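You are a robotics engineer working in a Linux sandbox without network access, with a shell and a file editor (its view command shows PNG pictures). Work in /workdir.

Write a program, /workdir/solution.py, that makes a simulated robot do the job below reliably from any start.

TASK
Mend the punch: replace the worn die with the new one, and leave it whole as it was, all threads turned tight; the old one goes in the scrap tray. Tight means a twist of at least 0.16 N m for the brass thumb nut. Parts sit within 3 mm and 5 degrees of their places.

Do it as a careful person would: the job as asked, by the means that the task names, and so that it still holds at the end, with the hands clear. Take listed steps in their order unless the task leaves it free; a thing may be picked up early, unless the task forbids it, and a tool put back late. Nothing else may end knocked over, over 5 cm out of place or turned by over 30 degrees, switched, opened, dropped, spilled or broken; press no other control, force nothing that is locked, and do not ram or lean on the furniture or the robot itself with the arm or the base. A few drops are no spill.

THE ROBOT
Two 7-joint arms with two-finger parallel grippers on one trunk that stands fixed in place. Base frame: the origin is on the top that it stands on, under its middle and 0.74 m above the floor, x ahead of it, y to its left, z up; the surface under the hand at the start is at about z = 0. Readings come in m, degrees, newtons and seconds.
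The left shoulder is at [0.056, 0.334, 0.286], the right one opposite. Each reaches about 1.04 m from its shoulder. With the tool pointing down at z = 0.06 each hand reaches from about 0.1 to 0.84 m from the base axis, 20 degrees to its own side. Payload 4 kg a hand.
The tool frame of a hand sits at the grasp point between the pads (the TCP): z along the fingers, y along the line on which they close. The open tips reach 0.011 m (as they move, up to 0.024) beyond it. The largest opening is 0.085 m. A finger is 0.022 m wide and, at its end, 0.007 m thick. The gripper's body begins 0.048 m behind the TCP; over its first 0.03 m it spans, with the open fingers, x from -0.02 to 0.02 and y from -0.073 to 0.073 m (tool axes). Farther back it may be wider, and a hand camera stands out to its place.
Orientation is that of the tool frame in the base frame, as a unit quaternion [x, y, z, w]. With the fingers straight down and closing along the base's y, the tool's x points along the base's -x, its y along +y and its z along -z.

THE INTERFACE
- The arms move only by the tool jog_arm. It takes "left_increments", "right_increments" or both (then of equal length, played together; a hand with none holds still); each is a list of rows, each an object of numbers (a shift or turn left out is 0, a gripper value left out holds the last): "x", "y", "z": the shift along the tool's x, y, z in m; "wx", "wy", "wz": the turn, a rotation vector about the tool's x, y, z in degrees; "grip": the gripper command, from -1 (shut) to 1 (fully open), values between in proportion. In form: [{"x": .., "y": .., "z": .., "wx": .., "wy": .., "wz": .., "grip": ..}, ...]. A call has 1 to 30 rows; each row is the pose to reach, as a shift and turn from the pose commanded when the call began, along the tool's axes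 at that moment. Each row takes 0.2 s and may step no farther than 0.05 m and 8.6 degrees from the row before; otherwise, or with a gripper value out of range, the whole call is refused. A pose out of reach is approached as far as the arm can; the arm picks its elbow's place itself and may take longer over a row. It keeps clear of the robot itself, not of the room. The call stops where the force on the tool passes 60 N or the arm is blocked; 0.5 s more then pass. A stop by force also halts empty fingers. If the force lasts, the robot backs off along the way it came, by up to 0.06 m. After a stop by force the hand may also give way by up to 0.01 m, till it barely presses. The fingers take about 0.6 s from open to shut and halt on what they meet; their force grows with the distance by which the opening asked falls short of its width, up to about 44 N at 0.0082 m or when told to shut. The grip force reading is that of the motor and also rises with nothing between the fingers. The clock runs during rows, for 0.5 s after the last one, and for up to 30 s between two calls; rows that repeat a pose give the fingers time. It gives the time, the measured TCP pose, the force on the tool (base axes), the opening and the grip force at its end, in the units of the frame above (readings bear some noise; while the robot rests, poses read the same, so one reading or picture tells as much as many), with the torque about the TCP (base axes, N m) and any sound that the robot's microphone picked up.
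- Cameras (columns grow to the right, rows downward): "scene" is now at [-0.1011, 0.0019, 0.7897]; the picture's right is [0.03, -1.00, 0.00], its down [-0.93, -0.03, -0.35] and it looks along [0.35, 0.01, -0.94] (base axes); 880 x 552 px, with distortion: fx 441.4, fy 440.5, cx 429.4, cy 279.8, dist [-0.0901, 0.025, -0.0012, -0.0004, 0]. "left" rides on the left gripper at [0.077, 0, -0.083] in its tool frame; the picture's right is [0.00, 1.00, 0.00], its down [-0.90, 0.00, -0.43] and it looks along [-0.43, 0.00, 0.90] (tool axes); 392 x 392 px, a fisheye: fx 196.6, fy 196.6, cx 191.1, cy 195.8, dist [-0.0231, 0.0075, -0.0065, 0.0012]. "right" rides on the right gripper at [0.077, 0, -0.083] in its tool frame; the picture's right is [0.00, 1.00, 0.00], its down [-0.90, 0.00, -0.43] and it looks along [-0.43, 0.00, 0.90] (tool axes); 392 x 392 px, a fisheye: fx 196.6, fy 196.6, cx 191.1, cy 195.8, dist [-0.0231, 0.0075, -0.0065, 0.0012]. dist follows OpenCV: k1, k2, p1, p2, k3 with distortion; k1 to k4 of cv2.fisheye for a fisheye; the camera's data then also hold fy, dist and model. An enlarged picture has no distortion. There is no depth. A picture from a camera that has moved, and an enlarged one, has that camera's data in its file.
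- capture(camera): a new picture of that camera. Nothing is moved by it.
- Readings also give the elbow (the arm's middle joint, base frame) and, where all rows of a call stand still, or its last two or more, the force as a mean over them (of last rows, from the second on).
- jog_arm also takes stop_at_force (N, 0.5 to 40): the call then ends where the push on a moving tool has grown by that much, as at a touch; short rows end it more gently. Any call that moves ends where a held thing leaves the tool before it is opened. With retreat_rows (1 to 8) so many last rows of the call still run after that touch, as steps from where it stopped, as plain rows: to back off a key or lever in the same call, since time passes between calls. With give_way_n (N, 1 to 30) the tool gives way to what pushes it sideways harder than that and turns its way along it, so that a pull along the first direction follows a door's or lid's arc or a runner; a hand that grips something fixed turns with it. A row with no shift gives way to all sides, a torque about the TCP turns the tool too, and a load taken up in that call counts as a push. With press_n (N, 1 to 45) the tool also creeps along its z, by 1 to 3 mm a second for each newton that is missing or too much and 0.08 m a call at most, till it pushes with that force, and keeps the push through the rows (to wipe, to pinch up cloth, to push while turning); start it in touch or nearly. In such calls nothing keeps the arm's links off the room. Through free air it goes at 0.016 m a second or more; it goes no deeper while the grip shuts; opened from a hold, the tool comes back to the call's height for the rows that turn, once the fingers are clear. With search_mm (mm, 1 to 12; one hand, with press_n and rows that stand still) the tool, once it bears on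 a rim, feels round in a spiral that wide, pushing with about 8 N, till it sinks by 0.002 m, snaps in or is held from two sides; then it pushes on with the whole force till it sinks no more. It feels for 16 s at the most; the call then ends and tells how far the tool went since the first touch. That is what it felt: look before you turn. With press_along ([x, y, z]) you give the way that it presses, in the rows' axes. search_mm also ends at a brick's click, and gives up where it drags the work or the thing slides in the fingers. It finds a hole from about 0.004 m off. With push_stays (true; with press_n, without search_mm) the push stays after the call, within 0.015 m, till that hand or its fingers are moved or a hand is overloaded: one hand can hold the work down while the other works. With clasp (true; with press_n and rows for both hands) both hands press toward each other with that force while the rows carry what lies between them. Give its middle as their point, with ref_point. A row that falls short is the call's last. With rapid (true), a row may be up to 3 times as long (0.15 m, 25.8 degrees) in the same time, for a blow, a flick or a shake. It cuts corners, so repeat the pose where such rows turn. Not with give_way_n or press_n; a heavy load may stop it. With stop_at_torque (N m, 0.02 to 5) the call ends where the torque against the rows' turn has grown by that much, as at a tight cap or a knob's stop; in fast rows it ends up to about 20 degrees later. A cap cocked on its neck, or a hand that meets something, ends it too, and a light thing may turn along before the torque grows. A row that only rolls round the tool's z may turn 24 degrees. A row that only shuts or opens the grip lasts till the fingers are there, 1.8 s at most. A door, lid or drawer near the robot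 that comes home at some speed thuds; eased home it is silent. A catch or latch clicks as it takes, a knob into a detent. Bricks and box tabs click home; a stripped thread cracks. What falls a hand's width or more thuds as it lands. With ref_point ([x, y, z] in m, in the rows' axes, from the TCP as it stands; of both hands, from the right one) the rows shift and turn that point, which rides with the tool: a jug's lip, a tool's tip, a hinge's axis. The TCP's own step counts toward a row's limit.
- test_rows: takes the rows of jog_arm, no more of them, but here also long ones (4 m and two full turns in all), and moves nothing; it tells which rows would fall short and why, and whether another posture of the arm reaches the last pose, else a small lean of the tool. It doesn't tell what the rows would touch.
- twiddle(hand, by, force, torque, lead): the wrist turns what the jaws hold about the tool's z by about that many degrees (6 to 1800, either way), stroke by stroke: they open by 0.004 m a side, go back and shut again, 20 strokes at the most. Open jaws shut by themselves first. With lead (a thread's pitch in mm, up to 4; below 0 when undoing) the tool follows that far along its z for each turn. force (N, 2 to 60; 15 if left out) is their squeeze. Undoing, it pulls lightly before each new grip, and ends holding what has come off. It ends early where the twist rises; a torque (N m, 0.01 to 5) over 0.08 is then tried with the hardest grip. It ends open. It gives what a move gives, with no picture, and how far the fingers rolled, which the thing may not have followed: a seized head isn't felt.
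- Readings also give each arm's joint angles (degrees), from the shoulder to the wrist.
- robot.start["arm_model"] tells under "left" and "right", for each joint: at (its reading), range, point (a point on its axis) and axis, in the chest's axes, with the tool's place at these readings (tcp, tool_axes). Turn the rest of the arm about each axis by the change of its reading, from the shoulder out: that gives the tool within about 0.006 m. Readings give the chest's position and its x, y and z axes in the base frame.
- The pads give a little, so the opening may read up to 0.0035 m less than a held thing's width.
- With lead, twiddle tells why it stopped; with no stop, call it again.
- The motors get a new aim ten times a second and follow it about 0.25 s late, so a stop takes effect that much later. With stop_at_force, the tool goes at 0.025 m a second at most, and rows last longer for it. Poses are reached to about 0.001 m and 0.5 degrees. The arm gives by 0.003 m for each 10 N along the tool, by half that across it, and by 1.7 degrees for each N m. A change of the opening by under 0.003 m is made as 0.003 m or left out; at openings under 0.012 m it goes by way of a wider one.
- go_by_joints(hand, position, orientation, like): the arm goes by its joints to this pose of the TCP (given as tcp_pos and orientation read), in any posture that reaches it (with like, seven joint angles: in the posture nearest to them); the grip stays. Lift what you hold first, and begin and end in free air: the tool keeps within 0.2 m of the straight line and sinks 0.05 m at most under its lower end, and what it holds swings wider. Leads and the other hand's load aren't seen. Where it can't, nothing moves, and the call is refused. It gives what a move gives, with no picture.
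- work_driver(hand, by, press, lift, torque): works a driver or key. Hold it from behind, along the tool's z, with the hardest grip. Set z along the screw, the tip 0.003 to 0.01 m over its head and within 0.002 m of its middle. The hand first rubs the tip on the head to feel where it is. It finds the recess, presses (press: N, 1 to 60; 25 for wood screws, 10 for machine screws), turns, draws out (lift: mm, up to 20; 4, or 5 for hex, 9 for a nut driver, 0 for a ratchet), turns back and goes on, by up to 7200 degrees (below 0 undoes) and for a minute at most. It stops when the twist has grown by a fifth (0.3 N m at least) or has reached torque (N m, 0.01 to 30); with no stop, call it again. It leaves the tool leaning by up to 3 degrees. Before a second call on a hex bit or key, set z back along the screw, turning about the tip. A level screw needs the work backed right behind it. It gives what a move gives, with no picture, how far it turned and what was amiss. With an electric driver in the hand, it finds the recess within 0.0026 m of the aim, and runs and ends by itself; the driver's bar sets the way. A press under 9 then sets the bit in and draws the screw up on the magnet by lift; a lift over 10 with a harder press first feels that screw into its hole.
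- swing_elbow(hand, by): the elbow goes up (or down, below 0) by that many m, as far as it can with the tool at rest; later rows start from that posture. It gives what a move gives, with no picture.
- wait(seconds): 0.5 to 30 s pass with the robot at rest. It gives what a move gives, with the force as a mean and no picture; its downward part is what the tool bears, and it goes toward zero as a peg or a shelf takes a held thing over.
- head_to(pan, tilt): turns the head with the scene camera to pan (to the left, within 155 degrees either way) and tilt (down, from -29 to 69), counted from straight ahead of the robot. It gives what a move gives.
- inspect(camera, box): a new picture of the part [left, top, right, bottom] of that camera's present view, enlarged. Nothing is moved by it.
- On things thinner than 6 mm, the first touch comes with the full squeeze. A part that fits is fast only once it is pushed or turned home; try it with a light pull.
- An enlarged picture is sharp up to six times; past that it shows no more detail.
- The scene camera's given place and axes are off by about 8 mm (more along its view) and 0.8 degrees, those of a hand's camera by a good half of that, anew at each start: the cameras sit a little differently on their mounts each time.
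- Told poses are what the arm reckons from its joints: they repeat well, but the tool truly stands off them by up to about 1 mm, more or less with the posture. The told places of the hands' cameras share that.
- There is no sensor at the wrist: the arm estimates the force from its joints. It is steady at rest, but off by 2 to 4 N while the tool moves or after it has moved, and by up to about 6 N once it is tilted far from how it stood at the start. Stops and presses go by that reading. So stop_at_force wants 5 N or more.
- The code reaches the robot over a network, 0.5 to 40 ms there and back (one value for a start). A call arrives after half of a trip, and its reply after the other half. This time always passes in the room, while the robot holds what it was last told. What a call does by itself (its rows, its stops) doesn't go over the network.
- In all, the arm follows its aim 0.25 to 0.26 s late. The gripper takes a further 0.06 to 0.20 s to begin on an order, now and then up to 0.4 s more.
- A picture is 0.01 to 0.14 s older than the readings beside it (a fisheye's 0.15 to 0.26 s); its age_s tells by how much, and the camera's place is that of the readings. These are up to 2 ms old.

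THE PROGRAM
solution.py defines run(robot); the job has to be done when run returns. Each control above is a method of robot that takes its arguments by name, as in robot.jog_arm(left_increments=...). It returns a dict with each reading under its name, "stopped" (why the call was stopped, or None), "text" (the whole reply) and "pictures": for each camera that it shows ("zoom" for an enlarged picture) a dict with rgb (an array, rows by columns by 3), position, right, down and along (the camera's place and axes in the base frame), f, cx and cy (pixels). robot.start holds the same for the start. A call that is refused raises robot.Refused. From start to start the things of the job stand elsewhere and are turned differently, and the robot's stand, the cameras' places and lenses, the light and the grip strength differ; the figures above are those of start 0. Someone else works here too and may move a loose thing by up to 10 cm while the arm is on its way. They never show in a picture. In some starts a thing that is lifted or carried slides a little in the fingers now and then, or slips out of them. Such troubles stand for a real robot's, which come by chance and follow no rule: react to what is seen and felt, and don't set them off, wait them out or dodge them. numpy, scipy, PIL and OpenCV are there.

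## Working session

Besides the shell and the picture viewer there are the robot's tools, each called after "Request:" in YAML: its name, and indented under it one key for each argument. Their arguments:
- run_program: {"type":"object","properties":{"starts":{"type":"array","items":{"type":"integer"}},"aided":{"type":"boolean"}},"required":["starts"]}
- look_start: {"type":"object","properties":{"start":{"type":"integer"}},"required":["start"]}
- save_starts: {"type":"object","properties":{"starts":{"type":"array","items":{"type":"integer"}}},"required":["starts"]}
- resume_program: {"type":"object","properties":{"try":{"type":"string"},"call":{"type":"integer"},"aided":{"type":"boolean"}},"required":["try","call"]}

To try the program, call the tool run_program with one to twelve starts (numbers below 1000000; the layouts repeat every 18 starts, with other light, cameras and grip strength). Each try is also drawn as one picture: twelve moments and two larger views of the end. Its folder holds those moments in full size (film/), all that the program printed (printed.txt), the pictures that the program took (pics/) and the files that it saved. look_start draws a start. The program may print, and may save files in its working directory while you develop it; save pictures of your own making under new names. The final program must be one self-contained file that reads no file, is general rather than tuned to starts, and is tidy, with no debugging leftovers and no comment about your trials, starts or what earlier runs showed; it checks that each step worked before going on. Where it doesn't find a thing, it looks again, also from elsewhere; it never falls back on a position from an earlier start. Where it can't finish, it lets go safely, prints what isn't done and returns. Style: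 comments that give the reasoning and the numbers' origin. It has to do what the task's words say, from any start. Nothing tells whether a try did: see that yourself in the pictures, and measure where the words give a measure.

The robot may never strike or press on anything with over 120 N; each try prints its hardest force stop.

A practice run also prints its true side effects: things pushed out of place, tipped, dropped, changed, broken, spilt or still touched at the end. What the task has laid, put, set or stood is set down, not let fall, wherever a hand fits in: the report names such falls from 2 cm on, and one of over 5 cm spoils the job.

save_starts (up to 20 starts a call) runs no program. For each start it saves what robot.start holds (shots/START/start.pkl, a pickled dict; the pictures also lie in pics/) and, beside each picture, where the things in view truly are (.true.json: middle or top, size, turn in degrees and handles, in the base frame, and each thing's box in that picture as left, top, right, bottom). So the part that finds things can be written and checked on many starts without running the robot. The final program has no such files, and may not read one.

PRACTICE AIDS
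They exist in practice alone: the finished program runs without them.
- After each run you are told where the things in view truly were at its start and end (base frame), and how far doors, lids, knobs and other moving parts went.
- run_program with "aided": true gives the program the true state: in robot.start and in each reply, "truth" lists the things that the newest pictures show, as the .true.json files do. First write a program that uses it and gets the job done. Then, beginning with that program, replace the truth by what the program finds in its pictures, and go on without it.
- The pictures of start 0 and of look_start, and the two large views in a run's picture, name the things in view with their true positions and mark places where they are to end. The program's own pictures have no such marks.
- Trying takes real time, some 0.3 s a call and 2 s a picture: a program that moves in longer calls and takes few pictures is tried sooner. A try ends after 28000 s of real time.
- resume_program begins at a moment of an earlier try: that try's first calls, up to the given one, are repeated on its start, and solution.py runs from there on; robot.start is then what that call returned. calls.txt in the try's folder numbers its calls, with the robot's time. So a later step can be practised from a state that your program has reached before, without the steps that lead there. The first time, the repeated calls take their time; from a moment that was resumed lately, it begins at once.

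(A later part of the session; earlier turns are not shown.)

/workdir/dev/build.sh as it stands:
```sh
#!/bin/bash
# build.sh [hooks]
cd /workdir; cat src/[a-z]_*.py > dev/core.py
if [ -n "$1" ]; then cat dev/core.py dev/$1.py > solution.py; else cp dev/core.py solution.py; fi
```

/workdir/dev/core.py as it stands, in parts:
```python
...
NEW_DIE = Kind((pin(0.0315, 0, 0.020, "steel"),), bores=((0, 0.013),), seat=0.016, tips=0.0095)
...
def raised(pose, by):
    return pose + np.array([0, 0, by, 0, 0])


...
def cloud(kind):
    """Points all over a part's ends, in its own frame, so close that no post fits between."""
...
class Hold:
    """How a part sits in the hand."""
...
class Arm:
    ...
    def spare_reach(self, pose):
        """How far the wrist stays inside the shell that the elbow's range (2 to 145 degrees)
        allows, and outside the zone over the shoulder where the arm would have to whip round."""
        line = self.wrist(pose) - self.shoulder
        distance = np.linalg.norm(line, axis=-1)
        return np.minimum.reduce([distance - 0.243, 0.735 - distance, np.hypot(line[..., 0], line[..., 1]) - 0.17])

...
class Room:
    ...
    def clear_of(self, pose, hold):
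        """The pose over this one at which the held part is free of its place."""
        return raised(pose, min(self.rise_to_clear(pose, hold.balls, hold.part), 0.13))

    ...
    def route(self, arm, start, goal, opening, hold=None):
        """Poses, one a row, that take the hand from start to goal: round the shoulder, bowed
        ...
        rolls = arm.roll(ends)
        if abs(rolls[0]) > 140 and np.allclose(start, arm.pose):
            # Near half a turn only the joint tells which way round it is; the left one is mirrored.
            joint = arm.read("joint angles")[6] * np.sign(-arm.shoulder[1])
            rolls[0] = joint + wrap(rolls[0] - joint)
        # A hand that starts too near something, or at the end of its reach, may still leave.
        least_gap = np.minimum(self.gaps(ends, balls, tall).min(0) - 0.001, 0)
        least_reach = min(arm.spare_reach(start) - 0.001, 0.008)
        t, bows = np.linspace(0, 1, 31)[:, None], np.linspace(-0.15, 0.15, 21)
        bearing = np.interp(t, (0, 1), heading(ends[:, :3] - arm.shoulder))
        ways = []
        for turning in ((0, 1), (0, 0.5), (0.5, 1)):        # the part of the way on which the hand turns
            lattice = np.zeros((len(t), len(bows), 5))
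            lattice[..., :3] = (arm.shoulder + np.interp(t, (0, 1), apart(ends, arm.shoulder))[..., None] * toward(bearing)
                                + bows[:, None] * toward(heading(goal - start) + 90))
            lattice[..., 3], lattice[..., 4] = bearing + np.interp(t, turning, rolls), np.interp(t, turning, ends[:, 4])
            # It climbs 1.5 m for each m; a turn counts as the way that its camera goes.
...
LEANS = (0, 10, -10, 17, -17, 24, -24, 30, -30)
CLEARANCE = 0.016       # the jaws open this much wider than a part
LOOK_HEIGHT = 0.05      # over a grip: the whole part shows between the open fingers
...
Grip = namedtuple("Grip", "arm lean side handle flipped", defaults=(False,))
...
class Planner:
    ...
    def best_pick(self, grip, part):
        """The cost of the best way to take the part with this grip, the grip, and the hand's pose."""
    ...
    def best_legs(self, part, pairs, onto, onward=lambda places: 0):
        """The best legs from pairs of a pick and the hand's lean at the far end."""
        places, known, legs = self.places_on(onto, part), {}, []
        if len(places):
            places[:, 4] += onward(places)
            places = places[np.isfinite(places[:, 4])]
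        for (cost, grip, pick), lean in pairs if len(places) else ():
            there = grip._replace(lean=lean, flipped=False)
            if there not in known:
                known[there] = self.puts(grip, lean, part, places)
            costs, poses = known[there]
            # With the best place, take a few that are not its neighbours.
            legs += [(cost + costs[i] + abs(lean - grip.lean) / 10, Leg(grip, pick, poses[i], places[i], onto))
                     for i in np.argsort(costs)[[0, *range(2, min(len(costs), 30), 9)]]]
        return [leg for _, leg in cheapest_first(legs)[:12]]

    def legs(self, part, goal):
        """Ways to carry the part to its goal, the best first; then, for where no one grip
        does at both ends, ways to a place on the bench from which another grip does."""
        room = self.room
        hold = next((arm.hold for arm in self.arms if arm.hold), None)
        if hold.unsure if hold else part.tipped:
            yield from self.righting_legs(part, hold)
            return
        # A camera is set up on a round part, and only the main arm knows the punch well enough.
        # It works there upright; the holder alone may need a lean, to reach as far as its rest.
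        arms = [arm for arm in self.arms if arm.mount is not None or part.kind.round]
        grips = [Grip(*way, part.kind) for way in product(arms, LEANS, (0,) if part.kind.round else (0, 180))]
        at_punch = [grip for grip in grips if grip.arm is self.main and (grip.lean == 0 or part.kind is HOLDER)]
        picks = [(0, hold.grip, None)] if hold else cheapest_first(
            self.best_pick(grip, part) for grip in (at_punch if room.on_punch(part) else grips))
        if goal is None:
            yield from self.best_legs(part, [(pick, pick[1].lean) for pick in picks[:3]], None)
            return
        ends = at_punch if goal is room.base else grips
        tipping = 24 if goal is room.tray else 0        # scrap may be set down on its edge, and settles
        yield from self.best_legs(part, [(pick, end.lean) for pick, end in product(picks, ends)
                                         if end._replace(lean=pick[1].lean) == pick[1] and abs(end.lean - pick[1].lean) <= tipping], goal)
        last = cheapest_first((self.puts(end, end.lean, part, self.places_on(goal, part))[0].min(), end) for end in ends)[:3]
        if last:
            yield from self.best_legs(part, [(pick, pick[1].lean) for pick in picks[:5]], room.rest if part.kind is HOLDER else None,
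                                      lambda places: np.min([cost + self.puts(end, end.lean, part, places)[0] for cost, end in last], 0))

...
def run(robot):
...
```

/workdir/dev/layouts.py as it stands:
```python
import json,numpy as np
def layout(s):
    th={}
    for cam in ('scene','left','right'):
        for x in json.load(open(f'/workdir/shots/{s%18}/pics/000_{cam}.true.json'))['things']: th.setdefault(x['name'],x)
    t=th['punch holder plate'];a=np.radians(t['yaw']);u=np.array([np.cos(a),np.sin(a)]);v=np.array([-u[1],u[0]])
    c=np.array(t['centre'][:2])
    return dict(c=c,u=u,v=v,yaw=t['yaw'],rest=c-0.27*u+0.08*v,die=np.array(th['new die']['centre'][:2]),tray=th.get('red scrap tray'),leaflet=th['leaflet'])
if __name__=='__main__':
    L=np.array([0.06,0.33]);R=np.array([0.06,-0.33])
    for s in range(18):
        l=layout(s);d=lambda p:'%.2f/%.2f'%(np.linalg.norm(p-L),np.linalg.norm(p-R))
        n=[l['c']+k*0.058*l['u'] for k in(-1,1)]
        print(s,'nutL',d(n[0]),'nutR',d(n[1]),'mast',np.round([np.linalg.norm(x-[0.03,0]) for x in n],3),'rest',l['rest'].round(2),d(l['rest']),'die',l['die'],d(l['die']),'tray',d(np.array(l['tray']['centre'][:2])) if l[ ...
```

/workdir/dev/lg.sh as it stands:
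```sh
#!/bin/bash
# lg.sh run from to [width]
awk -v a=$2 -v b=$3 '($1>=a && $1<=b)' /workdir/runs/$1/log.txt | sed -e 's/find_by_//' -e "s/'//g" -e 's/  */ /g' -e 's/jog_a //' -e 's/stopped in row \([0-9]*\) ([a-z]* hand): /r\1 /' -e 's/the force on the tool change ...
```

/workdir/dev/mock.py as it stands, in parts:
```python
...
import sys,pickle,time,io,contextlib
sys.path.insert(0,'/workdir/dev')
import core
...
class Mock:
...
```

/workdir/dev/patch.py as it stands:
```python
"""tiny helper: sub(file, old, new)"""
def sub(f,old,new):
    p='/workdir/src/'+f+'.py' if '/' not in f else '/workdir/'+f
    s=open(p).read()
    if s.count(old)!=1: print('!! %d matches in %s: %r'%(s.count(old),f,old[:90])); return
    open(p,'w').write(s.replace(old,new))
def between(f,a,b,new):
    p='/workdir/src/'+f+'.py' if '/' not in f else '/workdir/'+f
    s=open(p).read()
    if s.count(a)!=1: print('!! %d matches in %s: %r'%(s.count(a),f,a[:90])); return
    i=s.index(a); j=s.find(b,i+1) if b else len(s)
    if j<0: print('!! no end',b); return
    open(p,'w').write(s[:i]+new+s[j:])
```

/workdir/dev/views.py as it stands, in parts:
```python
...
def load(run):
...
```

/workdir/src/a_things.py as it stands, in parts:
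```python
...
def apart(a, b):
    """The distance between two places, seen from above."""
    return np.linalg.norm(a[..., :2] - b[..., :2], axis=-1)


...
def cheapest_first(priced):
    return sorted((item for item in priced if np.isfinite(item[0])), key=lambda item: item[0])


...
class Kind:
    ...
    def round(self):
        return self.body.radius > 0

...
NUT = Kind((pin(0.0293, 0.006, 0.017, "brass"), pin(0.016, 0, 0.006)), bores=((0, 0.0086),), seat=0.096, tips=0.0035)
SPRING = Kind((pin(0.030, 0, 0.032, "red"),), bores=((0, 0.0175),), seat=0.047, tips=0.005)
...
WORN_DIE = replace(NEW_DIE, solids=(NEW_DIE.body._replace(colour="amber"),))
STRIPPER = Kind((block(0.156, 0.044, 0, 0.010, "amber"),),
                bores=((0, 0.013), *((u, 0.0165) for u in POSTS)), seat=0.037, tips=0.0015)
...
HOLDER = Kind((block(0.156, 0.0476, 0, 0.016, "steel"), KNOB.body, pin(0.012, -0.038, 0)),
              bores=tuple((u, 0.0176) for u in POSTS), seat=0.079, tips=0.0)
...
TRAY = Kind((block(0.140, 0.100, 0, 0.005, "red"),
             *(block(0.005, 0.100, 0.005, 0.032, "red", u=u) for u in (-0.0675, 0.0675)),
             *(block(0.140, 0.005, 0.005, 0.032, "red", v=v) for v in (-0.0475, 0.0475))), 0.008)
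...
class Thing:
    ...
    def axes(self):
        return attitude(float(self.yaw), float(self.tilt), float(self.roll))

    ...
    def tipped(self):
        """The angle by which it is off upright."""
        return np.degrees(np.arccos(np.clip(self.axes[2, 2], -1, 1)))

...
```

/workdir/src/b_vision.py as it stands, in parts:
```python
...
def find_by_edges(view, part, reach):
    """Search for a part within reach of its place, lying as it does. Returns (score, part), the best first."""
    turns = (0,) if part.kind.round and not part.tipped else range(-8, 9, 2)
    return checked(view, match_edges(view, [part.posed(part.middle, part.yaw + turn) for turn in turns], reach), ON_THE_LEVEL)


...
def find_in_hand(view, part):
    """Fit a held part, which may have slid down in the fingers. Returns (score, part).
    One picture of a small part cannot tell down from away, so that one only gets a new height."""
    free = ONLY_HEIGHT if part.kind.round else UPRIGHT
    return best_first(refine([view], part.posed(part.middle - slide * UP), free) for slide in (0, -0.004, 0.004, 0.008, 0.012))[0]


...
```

```bash
cd /workdir && cat > /tmp/p.py <<'E'
import sys; sys.path.insert(0,'/workdir/dev')
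from patch import *
sub('a_things','''        return np.degrees(np.arccos(np.clip(self.axes[2, 2], -1, 1)))''','''        return round(np.degrees(np.arccos(np.clip(self.axes[2, 2], -1, 1))))''')
E
python3 /tmp/p.py; dev/build.sh hooks; cat > dev/all.sh <<'E'
#!/bin/bash
cd /workdir; export OMP_NUM_THREADS=1; (python3 dev/mock.py 0 1 2 3 4 5 6 7 8 > /tmp/a.txt 2>&1 & python3 dev/mock.py 9 10 11 12 13 14 15 16 17 > /tmp/b.txt 2>&1; wait); cat /tmp/a.txt /tmp/b.txt | uniq -c | cut -c7-400
E
chmod +x dev/all.sh; dev/all.sh
```

```text
1 0  nut r0(0.26,0.19)  nut r0(-0.14,0.08)  hol r10(-0.27,0.08)  spr r0(0.16,0.03)  spr r0(0.35,0.21)  str r0(0.30,0.30)  die r0(0.29,0.06)>-10  die r-17(0.42,0.17)* | sim 786 calls 378 pics 50 cpu 21
1 1  nut r0(0.01,0.12)  nut r0(-0.11,0.11)  hol r0(-0.27,0.08)  spr r0(0.24,0.19)  spr r0(-0.18,-0.03)  str r0(0.33,0.25)  die r0(0.29,0.06)>-24  die r-17(0.14,0.10)* | sim 770 calls 377 pics 50 cpu 21
1 2  nut r0(0.15,0.07)  nut r0(-0.16,0.04)  hol r10(-0.27,0.08)  spr r0(0.35,0.21)  spr r0(-0.22,0.20)  str r0(-0.07,-0.11)  die r0(0.29,0.06)>-17  die r-10(0.04,0.10)* | sim 768 calls 377 pics 50 cpu 21
1 3  nut r0(-0.13,0.12)  nut r0(-0.04,0.11)  hol r0(-0.27,0.08)  spr r0(-0.18,-0.02)  spr r0(-0.21,0.19)  str r0(-0.31,0.21)  die r0(0.27,0.05)>-24  die r-17(0.04,0.11)* | sim 768 calls 376 pics 50 cpu 20
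1 4  nut r0(0.12,0.12)  nut r0(-0.13,0.10)  hol r17(-0.27,0.08)  spr r0(0.19,0.19)  spr r0(0.28,0.19)  str r0(0.39,0.20)  die r0(0.29,0.06)>-10 | sim 751 calls 363 pics 48 cpu 21
1 5  nut l0(0.10,0.13)  nut l0(-0.12,0.11)  hol l0(-0.27,0.09)  spr l0(-0.04,0.13)  spr l0(-0.17,-0.04)  str l0(-0.29,0.28)  die l0(0.26,0.06)>24 | sim 733 calls 360 pics 48 cpu 22
1 6  nut r0(0.14,0.11)  nut r0(-0.17,0.00)  hol r10(-0.27,0.08)  spr r0(0.06,0.11)  spr r0(0.22,0.17)  str r0(0.36,0.26)  die r0(0.29,0.06)>-17 | sim 748 calls 362 pics 48 cpu 24
1 7  nut r0(0.14,0.09)  nut r0(-0.07,0.13)  hol r-10(-0.27,0.09)  spr r0(-0.14,0.14)  spr r0(0.36,0.18)  str r0(0.48,0.12)  die r0(0.29,0.05)>-10 | sim 771 calls 368 pics 48 cpu 24
1 8  nut r0(0.16,0.13)  nut r0(-0.13,0.09)  hol r10(-0.27,0.08)  spr r0(0.29,0.20)  spr r0(0.01,0.12)  str r0(0.39,0.19)  die r0(0.29,0.06)>-10 | sim 750 calls 363 pics 48 cpu 25
1 9  nut r0(0.06,0.13)  nut r0(-0.13,0.11)  hol r10(-0.27,0.08)  spr r0(-0.03,0.12)  spr r0(0.28,0.20)  str r0(0.46,0.14)  die r0(0.29,0.06) | sim 753 calls 363 pics 48 cpu 21
1 10  nut r0(0.16,0.06)  nut r0(0.37,0.20)  hol r17(-0.27,0.09)  spr r0(0.45,0.13)  spr r0(-0.13,0.09)  str r0(0.53,0.07)  die r0(0.29,0.06) | sim 768 calls 367 pics 48 cpu 19
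1 11  nut r0(0.15,0.07)  nut r0(-0.18,-0.01)  hol r17(-0.27,0.08)  spr r0(0.38,0.18)  spr r0(-0.14,0.12)  str r0(-0.03,0.11)  die r0(0.29,0.06)>-10 | sim 742 calls 363 pics 48 cpu 20
1 12  nut r0(0.06,0.13)  nut r0(-0.19,-0.02)  hol r10(-0.27,0.08)  spr r0(0.14,0.09)  spr r0(-0.02,0.13)  str r0(0.22,0.21)  die r0(0.29,0.05)>-17 | sim 747 calls 362 pics 48 cpu 21
1 13  nut r0(0.26,0.14)  nut r0(-0.13,0.11)  hol r10(-0.27,0.08)  spr r0(-0.01,0.12)  spr r0(0.33,0.20)  str r0(0.26,0.27)  die r0(0.17,0.04)the tray is not where it was; trying again
1   die r0(0.15,0.05)  die r-24(0.41,0.16)* | sim 786 calls 382 pics 51 cpu 21
1 14  nut r0(-0.13,0.12)  nut r0(-0.04,0.11)  hol r17(-0.27,0.09)  spr r0(0.37,0.20)  spr r0(0.03,0.12)  str r0(0.47,0.13)  die r0(0.29,0.06) | sim 773 calls 375 pics 48 cpu 22
1 15  nut l0(-0.18,-0.02)  nut l0(-0.29,0.21)  hol l0(-0.27,0.08)  spr l0(-0.38,0.17)  spr l0(-0.14,0.07)  str l0(-0.14,-0.10)  die l0(-0.38,0.25)*  die r-10(0.28,-0.10)there is no way to carry the new die; trying again
1 there is no way to carry the new die; trying again
1 Stopped: the new die could not be moved.
1 Not done: new die to the punch; stripper plate to the punch; left spring to the punch; right spring to the punch; holder plate to the punch; left nut to the punch; right nut to the punch
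1  | sim 452 calls 230 pics 37 cpu 48
1 16  nut r0(0.09,0.13)  nut r0(-0.15,0.06)  hol r17(-0.27,0.08)  spr r0(0.20,0.18)  spr r0(0.02,0.11)  str r0(0.29,0.23)  die r0(0.29,0.06) | sim 746 calls 363 pics 48 cpu 25
1 17  nut l0(0.15,0.12)  nut l0(-0.18,0.00)  hol l0(-0.27,0.08)  spr l0(0.07,0.10)  spr l0(-0.14,0.07)  str l0(-0.03,-0.13)  die l0(0.23,-0.00)>10  die l-10(-0.26,-0.02)* | sim 759 calls 376 pics 50 cpu 23
```

```bash
cd /workdir && cat > /tmp/dbg.py <<'E'
import sys; sys.path.insert(0,'/workdir/dev')
import mock, core
from core import *
cl=Planner.choose_leg
def choose(self,part,goal):
    if part.name=='new die':
        room=self.room
        print([(t.name,t.foot) for t in room.things])
        for arm in self.arms:
            for lean in LEANS+(37,-37,45,-45):
                c,g,p=self.best_pick(Grip(arm,lean,0,NEW_DIE),part); print(arm.side,lean,c,p, arm.spare_reach(p))
        legs=list(self.legs(part,goal)); print(len(legs))
        for leg in legs:
            arm=leg.grip.arm; width=.0315
            hold = Hold(part, leg.pick, leg.grip)
            w=[room.route(arm, arm.pose, raised(leg.pick, LOOK_HEIGHT), width + CLEARANCE), room.route(arm, room.clear_of(leg.pick, hold), room.clear_of(leg.put, hold), width, hold)]
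            print(arm.side,leg.pick,leg.put,[x is not None for x in w])
        raise SystemExit
    return cl(self,part,goal)
Planner.choose_leg=choose
run(mock.Mock(15))
E
export OMP_NUM_THREADS=1; python3 /tmp/dbg.py
```

```text
[('mast', array([0., 0., 0.])), ("mast's foot", array([0., 0., 0.])), ('pedestal', array([0.06, 0.33, 0.  ])), ('pedestal', array([ 0.06, -0.33,  0.  ])), ('punch', array([ 0.199, -0.26 ,  0.   ])), ('worn die', array([ 0.165, -0.558,  0.005])), ('stripper plate', array([ 0.074, -0.144,  0.   ])), ('left spring', array([ 0.236, -0.108,  0.   ])), ('right spring', array([0.29 , 0.144, 0.   ])), ('holder plate', array([0.221, 0.02 , 0.045])), ('left nut', array([0.344, 0.072, 0.   ])), ('right nut', array([ 0.146, -0.09 ,  0.   ])), ('leaflet', array([ 0.461, -0.233,  0.   ])), ('new die', array([ 0.254, -0.423,  0.   ])), ('rest', array([0.221, 0.02 , 0.   ])), ('scrap tray', array([ 0.165, -0.558,  0.   ])), ('wall', array([ 0.625, -0.169,  0.   ]))]
left 0 inf [ 0.254 -0.423  0.033  0.     0.   ] -0.044683432470820184
left 10 inf [ 0.251 -0.423  0.034  0.    10.   ] -0.03227735074152982
left -10 inf [  0.257  -0.423   0.034   0.    -10.   ] -0.060537040156321
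left 17 2.665845296032235 [  0.254  -0.418   0.035 270.     17.   ] 0.04824062996344569
left -17 5.009862998306788 [  0.255  -0.418   0.035  75.    -17.   ] 0.037735433499904825
left 24 4.346241909555388 [  0.256  -0.416   0.035 255.     24.   ] 0.06941769611234161
left -24 6.129317051757912 [  0.256  -0.416   0.035  75.    -24.   ] 0.06941769611234161
left 30 6.64767301549357 [  0.256  -0.414   0.035 255.     30.   ] 0.09472585924112553
left -30 8.37726960659855 [  0.258  -0.415   0.035  60.    -30.   ] 0.06422641331305423
left 37 9.813209190659522 [  0.257  -0.412   0.035 255.     37.   ] 0.12139117369781394
left -37 11.655663318033508 [  0.257  -0.412   0.035  75.    -37.   ] 0.12139117369781394
left 45 14.758419567906575 [  0.257  -0.411   0.034 255.     45.   ] 0.1470685830134285
left -45 16.531814048430576 [  0.257  -0.411   0.034  75.    -45.   ] 0.1470685830134285
right 0 inf [ 0.254 -0.423  0.033  0.     0.   ] -0.020465293784287603
right 10 14.907248980896313 [  0.257  -0.422   0.034 195.     10.   ] 0.023462603326603437
right -10 13.929850539030234 [  0.256  -0.425   0.034 315.    -10.   ] 0.03179504245645187
right 17 14.98909297265687 [ 0.254 -0.428  0.035 90.    17.   ] 0.03153037634788619
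right -17 14.39136613807565 [  0.254  -0.428   0.035 270.    -17.   ] 0.03153037634788619
right 24 15.824216287702862 [ 0.252 -0.43   0.035 75.    24.   ] 0.03210406314253972
right -24 15.431629132024094 [  0.254  -0.43    0.035 270.    -24.   ] 0.05685690576063912
right 30 17.036115182790116 [ 0.252 -0.432  0.035 75.    30.   ] 0.05101436095774087
right -30 17.312853290533294 [  0.252  -0.432   0.035 255.    -30.   ] 0.05101436095774092
right 37 19.45198683853596 [ 0.251 -0.434  0.035 75.    37.   ] 0.0745491846390805
right -37 21.5164115349602 [  0.254  -0.434   0.035 270.    -37.   ] 0.1061350641702899
right 45 22.567966505281976 [ 0.248 -0.434  0.034 60.    45.   ] 0.0627007049927979
right -45 25.30131520795435 [  0.257  -0.435   0.034 285.    -45.   ] 0.16442220369609933
12
left [  0.254  -0.418   0.035 270.     17.   ] [  0.411   0.073   0.035 345.     17.   ] [False, True]
left [  0.254  -0.418   0.035 270.     17.   ] [  0.429   0.075   0.035 330.     17.   ] [False, True]
left [  0.254  -0.418   0.035 270.     17.   ] [  0.383   0.113   0.035 240.     17.   ] [False, True]
left [  0.255  -0.418   0.035  75.    -17.   ] [  0.419   0.077   0.035  60.    -17.   ] [False, True]
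left [  0.255  -0.418   0.035  75.    -17.   ] [  0.133   0.072   0.035   0.    -17.   ] [False, True]
left [  0.256  -0.416   0.035 255.     24.   ] [  0.409   0.074   0.035 345.     24.   ] [False, True]
left [  0.256  -0.416   0.035 255.     24.   ] [  0.427   0.074   0.035 345.     24.   ] [False, True]
left [  0.254  -0.418   0.035 270.     17.   ] [  0.268  -0.14    0.035 315.     17.   ] [False, True]
left [  0.254  -0.418   0.035 270.     17.   ] [  0.151   0.089   0.035 165.     17.   ] [False, True]
left [  0.255  -0.418   0.035  75.    -17.   ] [  0.271  -0.167   0.035 255.    -17.   ] [False, True]
left [  0.256  -0.416   0.035 255.     24.   ] [  0.446   0.094   0.035 330.     24.   ] [False, True]
left [  0.256  -0.416   0.035  75.    -24.   ] [  0.418   0.097   0.035  75.    -24.   ] [False, True]
```

View /workdir/shots/15/pics/000_scene.png

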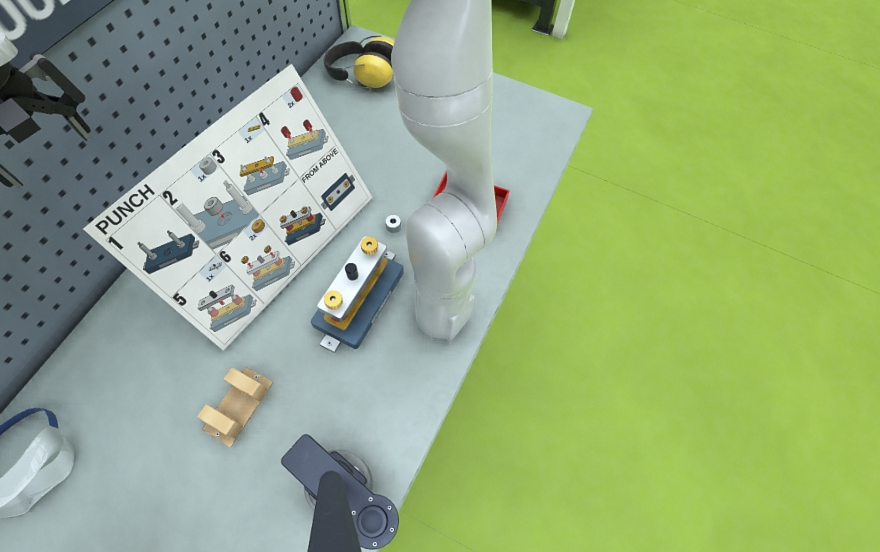

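```bash
cd /workdir && cat > /tmp/dbg.py <<'E'
import sys; sys.path.insert(0,'/workdir/dev')
import mock, core
from core import *
cl=Planner.choose_leg
ct=core.cheapest_track
def show(costs):
    r=ct(costs); print(r[0])
    for row,c in zip(costs.T,range(99)): print(''.join('#' if not np.isfinite(x) else 'o' if r[1][i]==c else '.' for i,x in enumerate(row)))
    return r
def choose(self,part,goal):
    if part.name=='new die':
        room=self.room
        leg=next(self.legs(part,goal)); core.cheapest_track=show
        arm=leg.grip.arm; width=.0315
        room.route(arm, arm.pose, raised(leg.pick, LOOK_HEIGHT), width + CLEARANCE)
        raise SystemExit
    return cl(self,part,goal)
Planner.choose_leg=choose
run(mock.Mock(15))
E
export OMP_NUM_THREADS=1; python3 /tmp/dbg.py > /tmp/o.txt; paste <(sed -n 1,22p /tmp/o.txt) <(sed -n 23,44p /tmp/o.txt) <(sed -n 45,66p /tmp/o.txt)
```

```text
inf	inf	inf
..........ooo########oooooooo##	..........oooo######ooooooooo##	..........ooo########oooooooo##
.........o..#########.........#	.........o...########.........#	.........o..##########........#
........o...##########........#	........o...##########........#	........o...##########........#
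.......o...###########........#	.......o....##########........#	.......o...###########........#
......o....############........	......o....############........	......o....############........
.....o....#############........	.....o.....############........	.....o....#############........
....o.....##############.......	....o.....##############.......	....o.....##############.......
...o......##############.......	...o......##############.......	...o.....###############.......
..o......###############.......	..o......###############.......	..o......###############.......
.o.......################......	.o.......################......	.o.......################......
o.......#################.....o	o.......#################.....o	o.......#################..#..o
........##################.....	........##################.....	........##################.##..
........##################.##..	........##################..#..	........#####################..
.......###################.##..	.......###################.##..	.......#######################.
.......###################.###.	.......###################.###.	.......#######################.
......########################.	.......#######################.	......########################.
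......########################.	......########################.	......########################.
......#########################	......#########################	......#########################
.....##########################	.....##########################	.....##########################
.....##########################	.....##########################	.....##########################
.....##########################	.....##########################	.....##########################
```

```bash
cd /workdir && cat > /tmp/p.py <<'E'
import sys; sys.path.insert(0,'/workdir/dev')
from patch import *
sub('d_room','np.linspace(-0.15, 0.15, 21)','np.linspace(-1, 1, 27) * max(0.18, apart(start, goal) / 3)')
sub('f_plan','''        return [leg for _, leg in cheapest_first(legs)[:12]]''','''        legs = [leg for _, leg in cheapest_first(legs)]
        return legs[:10] + [leg for leg in legs[10:] if leg.grip.arm is not legs[0].grip.arm][:4]''')
sub('f_plan','for pick in picks[:5]]','for pick in picks[:8]]')
E
python3 /tmp/p.py; dev/build.sh hooks; dev/all.sh
```

```text
1 0  nut r0(0.26,0.19)  nut r0(-0.14,0.08)  hol r10(-0.27,0.08)  spr r0(0.16,0.03)  spr r0(0.35,0.21)  str r0(0.30,0.30)  die r0(0.29,0.06)>-10  die r-17(0.42,0.17)* | sim 785 calls 378 pics 50 cpu 26
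1 1  nut r0(0.01,0.12)  nut r0(-0.11,0.11)  hol r0(-0.27,0.08)  spr r0(0.24,0.19)  spr r0(-0.18,-0.03)  str r0(0.33,0.25)  die r0(0.29,0.06)>-24  die r-17(0.14,0.10)* | sim 761 calls 376 pics 50 cpu 27
1 2  nut r0(0.15,0.07)  nut r0(-0.16,0.04)  hol r10(-0.27,0.08)  spr r0(0.35,0.21)  spr r0(-0.22,0.20)  str r0(-0.07,-0.11)  die r0(0.29,0.06)>-17  die r-10(0.04,0.10)* | sim 768 calls 377 pics 50 cpu 26
1 3  nut r0(-0.13,0.12)  nut r0(-0.04,0.11)  hol r0(-0.27,0.08)  spr r0(-0.18,-0.02)  spr r0(-0.21,0.19)  str r0(-0.31,0.21)  die r0(0.27,0.05)>-24  die r-17(0.04,0.11)* | sim 767 calls 376 pics 50 cpu 25
1 4  nut r0(0.12,0.12)  nut r0(-0.13,0.10)  hol r17(-0.27,0.08)  spr r0(0.19,0.19)  spr r0(0.28,0.19)  str r0(0.39,0.20)  die r0(0.29,0.06)>-10 | sim 750 calls 363 pics 48 cpu 25
1 5  nut l0(0.10,0.13)  nut l0(-0.12,0.11)  hol l0(-0.27,0.09)  spr l0(-0.04,0.13)  spr l0(-0.17,-0.04)  str l0(-0.29,0.28)  die l0(0.26,0.06)>24 | sim 733 calls 360 pics 48 cpu 24
1 6  nut r0(0.14,0.11)  nut r0(-0.17,0.00)  hol r10(-0.27,0.08)  spr r0(0.06,0.11)  spr r0(0.22,0.17)  str r0(0.36,0.26)  die r0(0.29,0.06)>-17 | sim 748 calls 362 pics 48 cpu 25
1 7  nut r0(0.14,0.09)  nut r0(-0.07,0.13)  hol r-10(-0.27,0.09)  spr r0(-0.14,0.14)  spr r0(0.36,0.18)  str r0(0.48,0.12)  die r0(0.29,0.05)>-10 | sim 769 calls 368 pics 48 cpu 25
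1 8  nut r0(0.16,0.13)  nut r0(-0.13,0.09)  hol r10(-0.27,0.08)  spr r0(0.29,0.20)  spr r0(0.01,0.12)  str r0(0.39,0.19)  die r0(0.29,0.06)>-10 | sim 749 calls 363 pics 48 cpu 25
1 9  nut r0(0.06,0.13)  nut r0(-0.13,0.11)  hol r10(-0.27,0.08)  spr r0(-0.03,0.12)  spr r0(0.28,0.20)  str r0(0.46,0.14)  die r0(0.29,0.06) | sim 753 calls 363 pics 48 cpu 25
1 10  nut r0(0.16,0.06)  nut r0(0.37,0.20)  hol r17(-0.27,0.09)  spr r0(0.45,0.13)  spr r0(-0.13,0.09)  str r0(0.53,0.07)  die r0(0.29,0.06) | sim 769 calls 367 pics 48 cpu 23
1 11  nut r0(0.15,0.07)  nut r0(-0.18,-0.01)  hol r17(-0.27,0.08)  spr r0(0.38,0.18)  spr r0(-0.14,0.12)  str r0(-0.03,0.11)  die r0(0.29,0.06)>-10 | sim 743 calls 363 pics 48 cpu 25
1 12  nut r0(0.06,0.13)  nut r0(-0.19,-0.02)  hol r10(-0.27,0.08)  spr r0(0.14,0.09)  spr r0(-0.02,0.13)  str r0(0.22,0.21)  die r0(0.29,0.05)>-17 | sim 747 calls 362 pics 48 cpu 26
1 13  nut r0(0.26,0.14)  nut r0(-0.13,0.11)  hol r10(-0.27,0.08)  spr r0(-0.01,0.12)  spr r0(0.33,0.20)  str r0(0.26,0.27)  die r0(0.17,0.04)the tray is not where it was; trying again
1   die r0(0.15,0.05)  die r-24(0.41,0.16)* | sim 786 calls 382 pics 51 cpu 26
1 14  nut r0(-0.13,0.12)  nut r0(-0.04,0.11)  hol r17(-0.27,0.09)  spr r0(0.37,0.20)  spr r0(0.03,0.12)  str r0(0.47,0.13)  die r0(0.29,0.06) | sim 772 calls 374 pics 48 cpu 24
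1 15  nut l0(-0.18,-0.02)  nut l0(-0.29,0.21)  hol l0(-0.27,0.08)  spr l0(-0.38,0.17)  spr l0(-0.14,0.07)  str l0(-0.14,-0.10)  die l0(-0.38,0.25)*  die r-10(0.28,-0.10)  die l17(-0.28,0.28)* | sim 856 calls 427 pics 62 cpu 29
1 16  nut r0(0.09,0.13)  nut r0(-0.15,0.06)  hol r17(-0.27,0.08)  spr r0(0.20,0.18)  spr r0(0.02,0.11)  str r0(0.29,0.23)  die r0(0.29,0.06) | sim 744 calls 363 pics 48 cpu 26
1 17  nut l0(0.15,0.12)  nut l0(-0.18,0.00)  hol l0(-0.27,0.08)  spr l0(0.07,0.10)  spr l0(-0.14,0.07)  str l0(-0.03,-0.13)  die l0(0.23,-0.00)>10  die l-10(-0.26,-0.02)* | sim 757 calls 376 pics 50 cpu 25
```

```bash
cd /workdir && cat > dev/replay.py <<'E'
import sys,collections
sys.path.insert(0,'/workdir/dev')
from views import *
TN = dict(NUT='brass thumb nut', SPRING='red urethane spring', NEW_DIE='new die', WORN_DIE='worn die', STRIPPER='yellow stripper plate', HOLDER='punch holder plate', TRAY='red scrap tray')
def miss(kn,thing,truth):
    c=[t for t in truth or () if t.get('name')==TN.get(kn) and 'centre' in t]
    if not c: return np.full(3,np.nan)
    cl=thing.foot+cloud(thing.kind)@thing.axes.T; mid=(cl.min(0)+cl.max(0))/2
    t=min(c,key=lambda t:np.linalg.norm(t['centre']-mid))
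    return 1000*np.r_[mid[:2]-t['centre'][:2],cl[:,2].max()-t['foot_top_z'][1]]
if __name__=='__main__':
    R=collections.defaultdict(list)
    for run in sys.argv[1:]:
        for r in load(run):
            if r['f'] not in('find_by_edges','find_in_hand') or r['thing'] is None: continue
            a=[x for x in r['args'] if np.isscalar(x)][:1]
            out=find_by_edges(r['view'],r['thing'],*a) if r['f']=='find_by_edges' else [find_in_hand(r['view'],r['thing'])]
            s=out[0][0] if out else 0
            m=miss(r['kind'],out[0][1],r['pic'].get('truth')) if out else np.full(3,np.nan)
            far=[x[0] for x in out if apart(x[1].foot,out[0][1].foot)>0.004]
            R[r['f'],r['kind']].append((s,np.hypot(*m[:2]),m[2],far[0] if far else 0,f"{run[9:]}:{r['n']}"))
    for k,v in sorted(R.items()):
        print(k,len(v),'low',[(round(x[0],2),x[4]) for x in sorted(v)[:3]],'med %.2f'%np.median([x[0] for x in v]),'2nd %.2f'%max(x[3] for x in v))
        print('     xy',[(round(x[1],1),x[4]) for x in sorted(v,key=lambda x:-np.nan_to_num(x[1]))[:4]],'z',np.nanmin([x[2] for x in v]).round(1),np.nanmax([x[2] for x in v]).round(1))
E
export OMP_NUM_THREADS=1; python3 dev/replay.py 015_start{8,9,10,0} 2>&1 | sed 's/np.float[0-9]*//g' | cut -c1-220
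```

```text
('find_by_edges', 'HOLDER') 16 low [((0.91), '9:269'), ((0.91), '9:132'), ((0.92), '10:291')] med 0.94 2nd 0.39
     xy [((1.9), '8:122'), ((1.3), '10:118'), ((1.3), '8:282'), ((1.1), '8:132')] z -1.0 0.0
('find_by_edges', 'NEW_DIE') 22 low [(0, '0:205'), ((0.61), '8:195'), ((0.61), '0:232')] med 0.80 2nd 0.72
     xy [((3.1), '10:6'), ((2.8), '0:222'), ((2.7), '0:219'), ((2.4), '0:7')] z -0.0 0.0
('find_by_edges', 'NUT') 119 low [(0, '10:304'), (0, '10:319'), (0, '10:332')] med 0.87 2nd 0.57
     xy [((9.4), '0:14'), ((7.3), '0:17'), ((7.2), '0:14'), ((6.9), '0:17')] z -0.0 0.0
('find_by_edges', 'SPRING') 32 low [((0.66), '0:136'), ((0.68), '9:150'), ((0.68), '8:248')] med 0.83 2nd 0.44
     xy [((1.3), '8:136'), ((1.2), '8:248'), ((1.2), '8:252'), ((1.2), '8:265')] z -0.0 0.0
('find_by_edges', 'STRIPPER') 16 low [((0.66), '10:229'), ((0.67), '10:160'), ((0.7), '0:164')] med 0.83 2nd 0.39
     xy [((1.5), '8:164'), ((1.3), '10:229'), ((1.2), '10:160'), ((0.9), '0:175')] z -0.0 0.0
('find_by_edges', 'WORN_DIE') 8 low [((0.84), '0:179'), ((0.89), '10:175'), ((0.9), '8:178')] med 0.90 2nd 0.47
     xy [((1.9), '8:178'), ((1.1), '9:191'), ((1.0), '0:192'), ((0.9), '10:175')] z 0.0 0.0
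('find_in_hand', 'HOLDER') 4 low [((0.81), '8:276'), ((0.83), '9:276'), ((0.84), '0:342')] med 0.83 2nd 0.00
     xy [((1.3), '0:342'), ((1.2), '8:276'), ((0.7), '10:285'), ((0.7), '9:276')] z -3.2 0.2
('find_in_hand', 'NEW_DIE') 8 low [((0.71), '8:207'), ((0.72), '8:202'), ((0.73), '10:204')] med 0.76 2nd 0.00
     xy [((3.3), '8:207'), ((2.9), '0:266'), ((2.6), '9:207'), ((2.6), '10:204')] z -2.8 1.0
('find_in_hand', 'NUT') 6 low [((0.78), '9:340'), ((0.79), '8:339'), ((0.82), '0:360')] med 0.82 2nd 0.00
     xy [((1.1), '8:294'), ((0.9), '8:339'), ((0.7), '0:403'), ((0.6), '9:293')] z -0.6 0.6
('find_in_hand', 'SPRING') 11 low [((0.42), '0:307'), ((0.42), '0:325'), ((0.48), '10:268')] med 0.70 2nd 0.00
     xy [((2.7), '0:307'), ((1.6), '10:245'), ((1.5), '10:268'), ((1.2), '8:259')] z -3.3 4.4
('find_in_hand', 'STRIPPER') 4 low [((0.85), '8:225'), ((0.92), '9:225'), ((0.92), '10:223')] med 0.92 2nd 0.00
     xy [((0.7), '0:285'), ((0.5), '9:225'), ((0.4), '8:225'), ((0.3), '10:223')] z -1.6 -0.3
```

```bash
cd /workdir && for s in 8 9 10 0; do grep -h "in_hand" runs/015_start$s/log.txt | sed -e 's/  */ /g' -e "s/'//g" -e 's/SEE find_in_hand pic//' -e 's/ at \[[^]]*\]//' | cut -d' ' -f5- | cut -c1-140; echo; done; dev/lg.sh 015_start8 193 213 200
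```

```text
202 new die reach () scores [0.64] moved mm [-0.5 -2.2 -3. ] dyaw -0.0 miss mm [-0.1 -2.3] top -2.7 tilt 0
207 new die reach () scores [0.53] moved mm [0.3 1.8 2.6] dyaw 0.0 miss mm [ 0.8 -1.5] top -0.5 tilt 1
225 stripper plate reach () scores [0.84] moved mm [ 0.4 0.1 -4.5] dyaw -0.0 miss mm [ 0.4 -0.3] top -0.6 tilt 0 yaw -0.1
242 left spring reach () scores [0.80] moved mm [ 0.2 -1.7 -2. ] dyaw 0.0 miss mm [ 0.4 -1.9] top -2.1 tilt 1
259 right spring reach () scores [0.81] moved mm [-0.3 -1. -3. ] dyaw -0.0 miss mm [ 0.6 -1.9] top -1.8 tilt 0
276 holder plate reach () scores [0.57] moved mm [-0.1 -0. -1.9] dyaw -0.0 miss mm [ 1.1 -0.5] top -3.4 tilt 0 yaw 0.1
294 left nut reach () scores [0.51] moved mm [ 3.5 -0.8 -4. ] dyaw 0.0 miss mm [ 4.5 -1.1] top -4.6 tilt 0
339 right nut reach () scores [0.50] moved mm [ 3.7 -0.6 -3.9] dyaw -0.0 miss mm [ 4.4 -1.1] top -3.8 tilt 0

202 new die reach () scores [0.63] moved mm [ 0.1 -1.6 -2.3] dyaw 0.0 miss mm [-0.7 -2.7] top -1.8 tilt 0
207 new die reach () scores [0.50] moved mm [-0.3 1.3 2.1] dyaw -0.0 miss mm [-0.8 -1.2] top -0.3 tilt 1
225 stripper plate reach () scores [0.86] moved mm [0.1 0.5 0.4] dyaw 0.4 miss mm [0.3 0.5] top -0.7 tilt 0 yaw 0.4
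242 left spring reach () scores [0.64] moved mm [ 0.3 -2.1 -1.9] dyaw -0.0 miss mm [ 0.3 -1.8] top -1.6 tilt 0
259 right spring reach () scores [0.80] moved mm [-0.1 -1.4 -1.7] dyaw -0.0 miss mm [-0.4 -1.2] top -1.3 tilt 0
276 holder plate reach () scores [0.59] moved mm [-0.1 0.2 -1. ] dyaw 0.0 miss mm [0.5 0. ] top -2.6 tilt 0 yaw 0.5
293 left nut reach () scores [0.56] moved mm [ 2.4 -0.2 -2.2] dyaw -0.0 miss mm [ 1.8 -0.1] top -2.6 tilt 1
340 right nut reach () scores [0.53] moved mm [ 3.6 -0.6 -3.7] dyaw 0.0 miss mm [ 3.1 -0.9] top -3.3 tilt 0

199 new die reach () scores [0.58] moved mm [-0.1 -1.7 -3.3] dyaw 0.0 miss mm [ 0. -2.4] top -3.5 tilt 0
204 new die reach () scores [0.62] moved mm [0.4 1.7 3.2] dyaw -0.0 miss mm [ 0.3 -0.9] top -0.6 tilt 1
223 stripper plate reach () scores [0.91] moved mm [ 0.4 -0.3 -1. ] dyaw 0.0 miss mm [0.3 0.3] top -1.6 tilt 0 yaw 0.4
240 left spring reach () scores [0.73] moved mm [-0.8 -2.2 -2.5] dyaw 0.0 miss mm [-0.5 -1.4] top -2.7 tilt 0
245 left spring reach () scores [0.40] moved mm [ 0.1 -0.8 -1.4] dyaw -0.0 miss mm [-0.2 -2.3] top -4.6 tilt 0
263 right spring reach () scores [0.70] moved mm [-1.1 -2.1 -2.3] dyaw -0.0 miss mm [-0.9 -2.3] top -2.8 tilt 0
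268 right spring reach () scores [0.44] moved mm [-0.2 -1.9 -2.8] dyaw 0.0 miss mm [-1. -3.2] top -5.2 tilt 0
285 holder plate reach () scores [0.61] moved mm [-0. 0.1 -1.3] dyaw 0.2 miss mm [0.9 0.2] top -2.9 tilt 0 yaw -0.3

261 new die reach () scores [0.66] moved mm [ 0.4 -1.2 -2.7] dyaw 0.0 miss mm [-0.4 -2.2] top -2.3 tilt 0
266 new die reach () scores [0.45] moved mm [-0.2 1.1 1.9] dyaw 0.0 miss mm [ 0.4 -1.8] top -0.7 tilt 0
285 stripper plate reach () scores [0.84] moved mm [0.3 0.6 0.1] dyaw 0.3 miss mm [0.1 0.8] top -0.3 tilt 0 yaw 0.5
302 left spring reach () scores [0.61] moved mm [ 0.2 -1.9 -2. ] dyaw 0.0 miss mm [-0.2 -2.9] top -1.9 tilt 0
307 left spring reach () scores [0.31] moved mm [ 0. -1.3 -5.8] dyaw -0.0 miss mm [ 0.6 -3.9] top -3.8 tilt 0
325 right spring reach () scores [0.42] moved mm [-2.4 -2.9 -2.4] dyaw -0.0 miss mm [-1.9 -2.7] top -2.2 tilt 0
342 holder plate reach () scores [0.67] moved mm [0.1 0.4 1.2] dyaw -0.1 miss mm [ 0.4 -1.1] top 0.4 tilt 0 yaw 0.2
360 left nut reach () scores [0.50] moved mm [ 3.9 -0.8 -3.9] dyaw -0.0 miss mm [ 4. -0.8] top -4.0 tilt 0
403 right nut reach () scores [0.52] moved mm [ 3.1 -0.6 -3.5] dyaw -0.0 miss mm [ 3.3 -1.3] top -4.1 tilt 0

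 193 430.6 . r 10 p [0.2576 0.0166 0.0824] y2.7 l-0.1 w0.0484 F [-0.7 0.9 2.4] Tz-0.02 J7 -53 
 195 431.7 SEE edges pic 195 new die reach (0.025,) scores [0.66, 0.33, 0.24] at [0.2592 0.0175 0. ] moved mm [0.8 1.2 0. ] dyaw -0.0 miss mm [ 0.2 -0.5] top 0.0 tilt 0
 196 432.6 . r 2 p [0.2593 0.0179 0.0512] y2.7 l-0.2 w0.0480 F [-0.4 0.4 1.7] Tz0.02 J7 -52 
 197 433.9 . r 4 {stop_at_force: 10} p [0.2594 0.0175 0.033 ] y3.3 l-0.2 w0.0480 F [ 0.4 -0.6 2.2] Tz-0.08 J7 -52 
 198 435.0 . r 1 p [0.2594 0.0176 0.0332] y3.3 l-0.2 w0.0319 F [ 0. -0.4 2.3] Tz-0.08 J7 -52 
 199 436.5 . r 4 p [0.2596 0.018 0.0637] y3.3 l-0.1 w0.0319 F [ 1. 0.4 -1.8] Tz-0.01 J7 -52 
 199 436.5 > fit new die 
 200 440.0 . r 15 p [0.1712 0.0945 0.079 ] y77.8 l0.2 w0.0319 F [ 0. -0.2 0.4] Tz-0.02 J7 -10 
 202 441.0 SEE find_in_hand pic 202 new die reach () scores [0.64] at [0.1709 0.0927 0.0433] moved mm [-0.5 -2.2 -3. ] dyaw -0.0 miss mm [-0.1 -2.3] top -2.7 tilt 0
 203 441.8 . r 1 p [0.1718 0.0983 0.0738] y77.8 l0.3 w0.0319 F [-0.2 0.3 1. ] Tz-0.12 J7 -10 
 204 443.7 . r 8 {stop_at_force: 8} p [0.1722 0.0978 0.0569] y77.7 l0.4 w0.0319 F [-1. -0.9 1.3] Tz-0.02 J7 -11 STOP r7 touch 
 205 445.0 . r 4 p [0.1716 0.0979 0.0824] y78.3 l-0.2 w0.0319 F [ 0. 0.2 -1.4] Tz-0.10 J7 -10 
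 207 446.0 SEE find_in_hand pic 207 new die reach () scores [0.53] at [0.1718 0.0965 0.0485] moved mm [0.3 1.8 2.6] dyaw 0.0 miss mm [ 0.8 -1.5] top -0.5 tilt 1
 208 446.8 . r 1 p [0.1717 0.0968 0.0737] y77.8 l-0.2 w0.0319 F [0. 0.6 0.7] Tz-0.11 J7 -10 
 209 448.7 . r 8 {stop_at_force: 8} p [0.1719 0.097 0.0565] y77.8 l-0.2 w0.0319 F [ 0.6 -1.4 1.6] Tz-0.14 J7 -11 STOP r7 touch 
 210 455.9 . r 2 {press_n: 10, search_mm: 4} p [0.1712 0.0947 0.0488] y77.8 l0.3 w0.0319 F [0.5 0.1 1.8] Tz-0.13 J7 -11 STOP r2 it sank and bears again, or is held from two sides; the commanded pose i
 211 457.0 . r 1 p [0.1712 0.0946 0.0487] y77.8 l0.3 w0.0480 F [1. 0.9 1. ] Tz-0.13 J7 -11 
 212 458.2 . r 3 p [0.1717 0.0953 0.0991] y77.8 l0.3 w0.0480 F [-0.6 -0.1 0.5] Tz-0.12 J7 -10 
```

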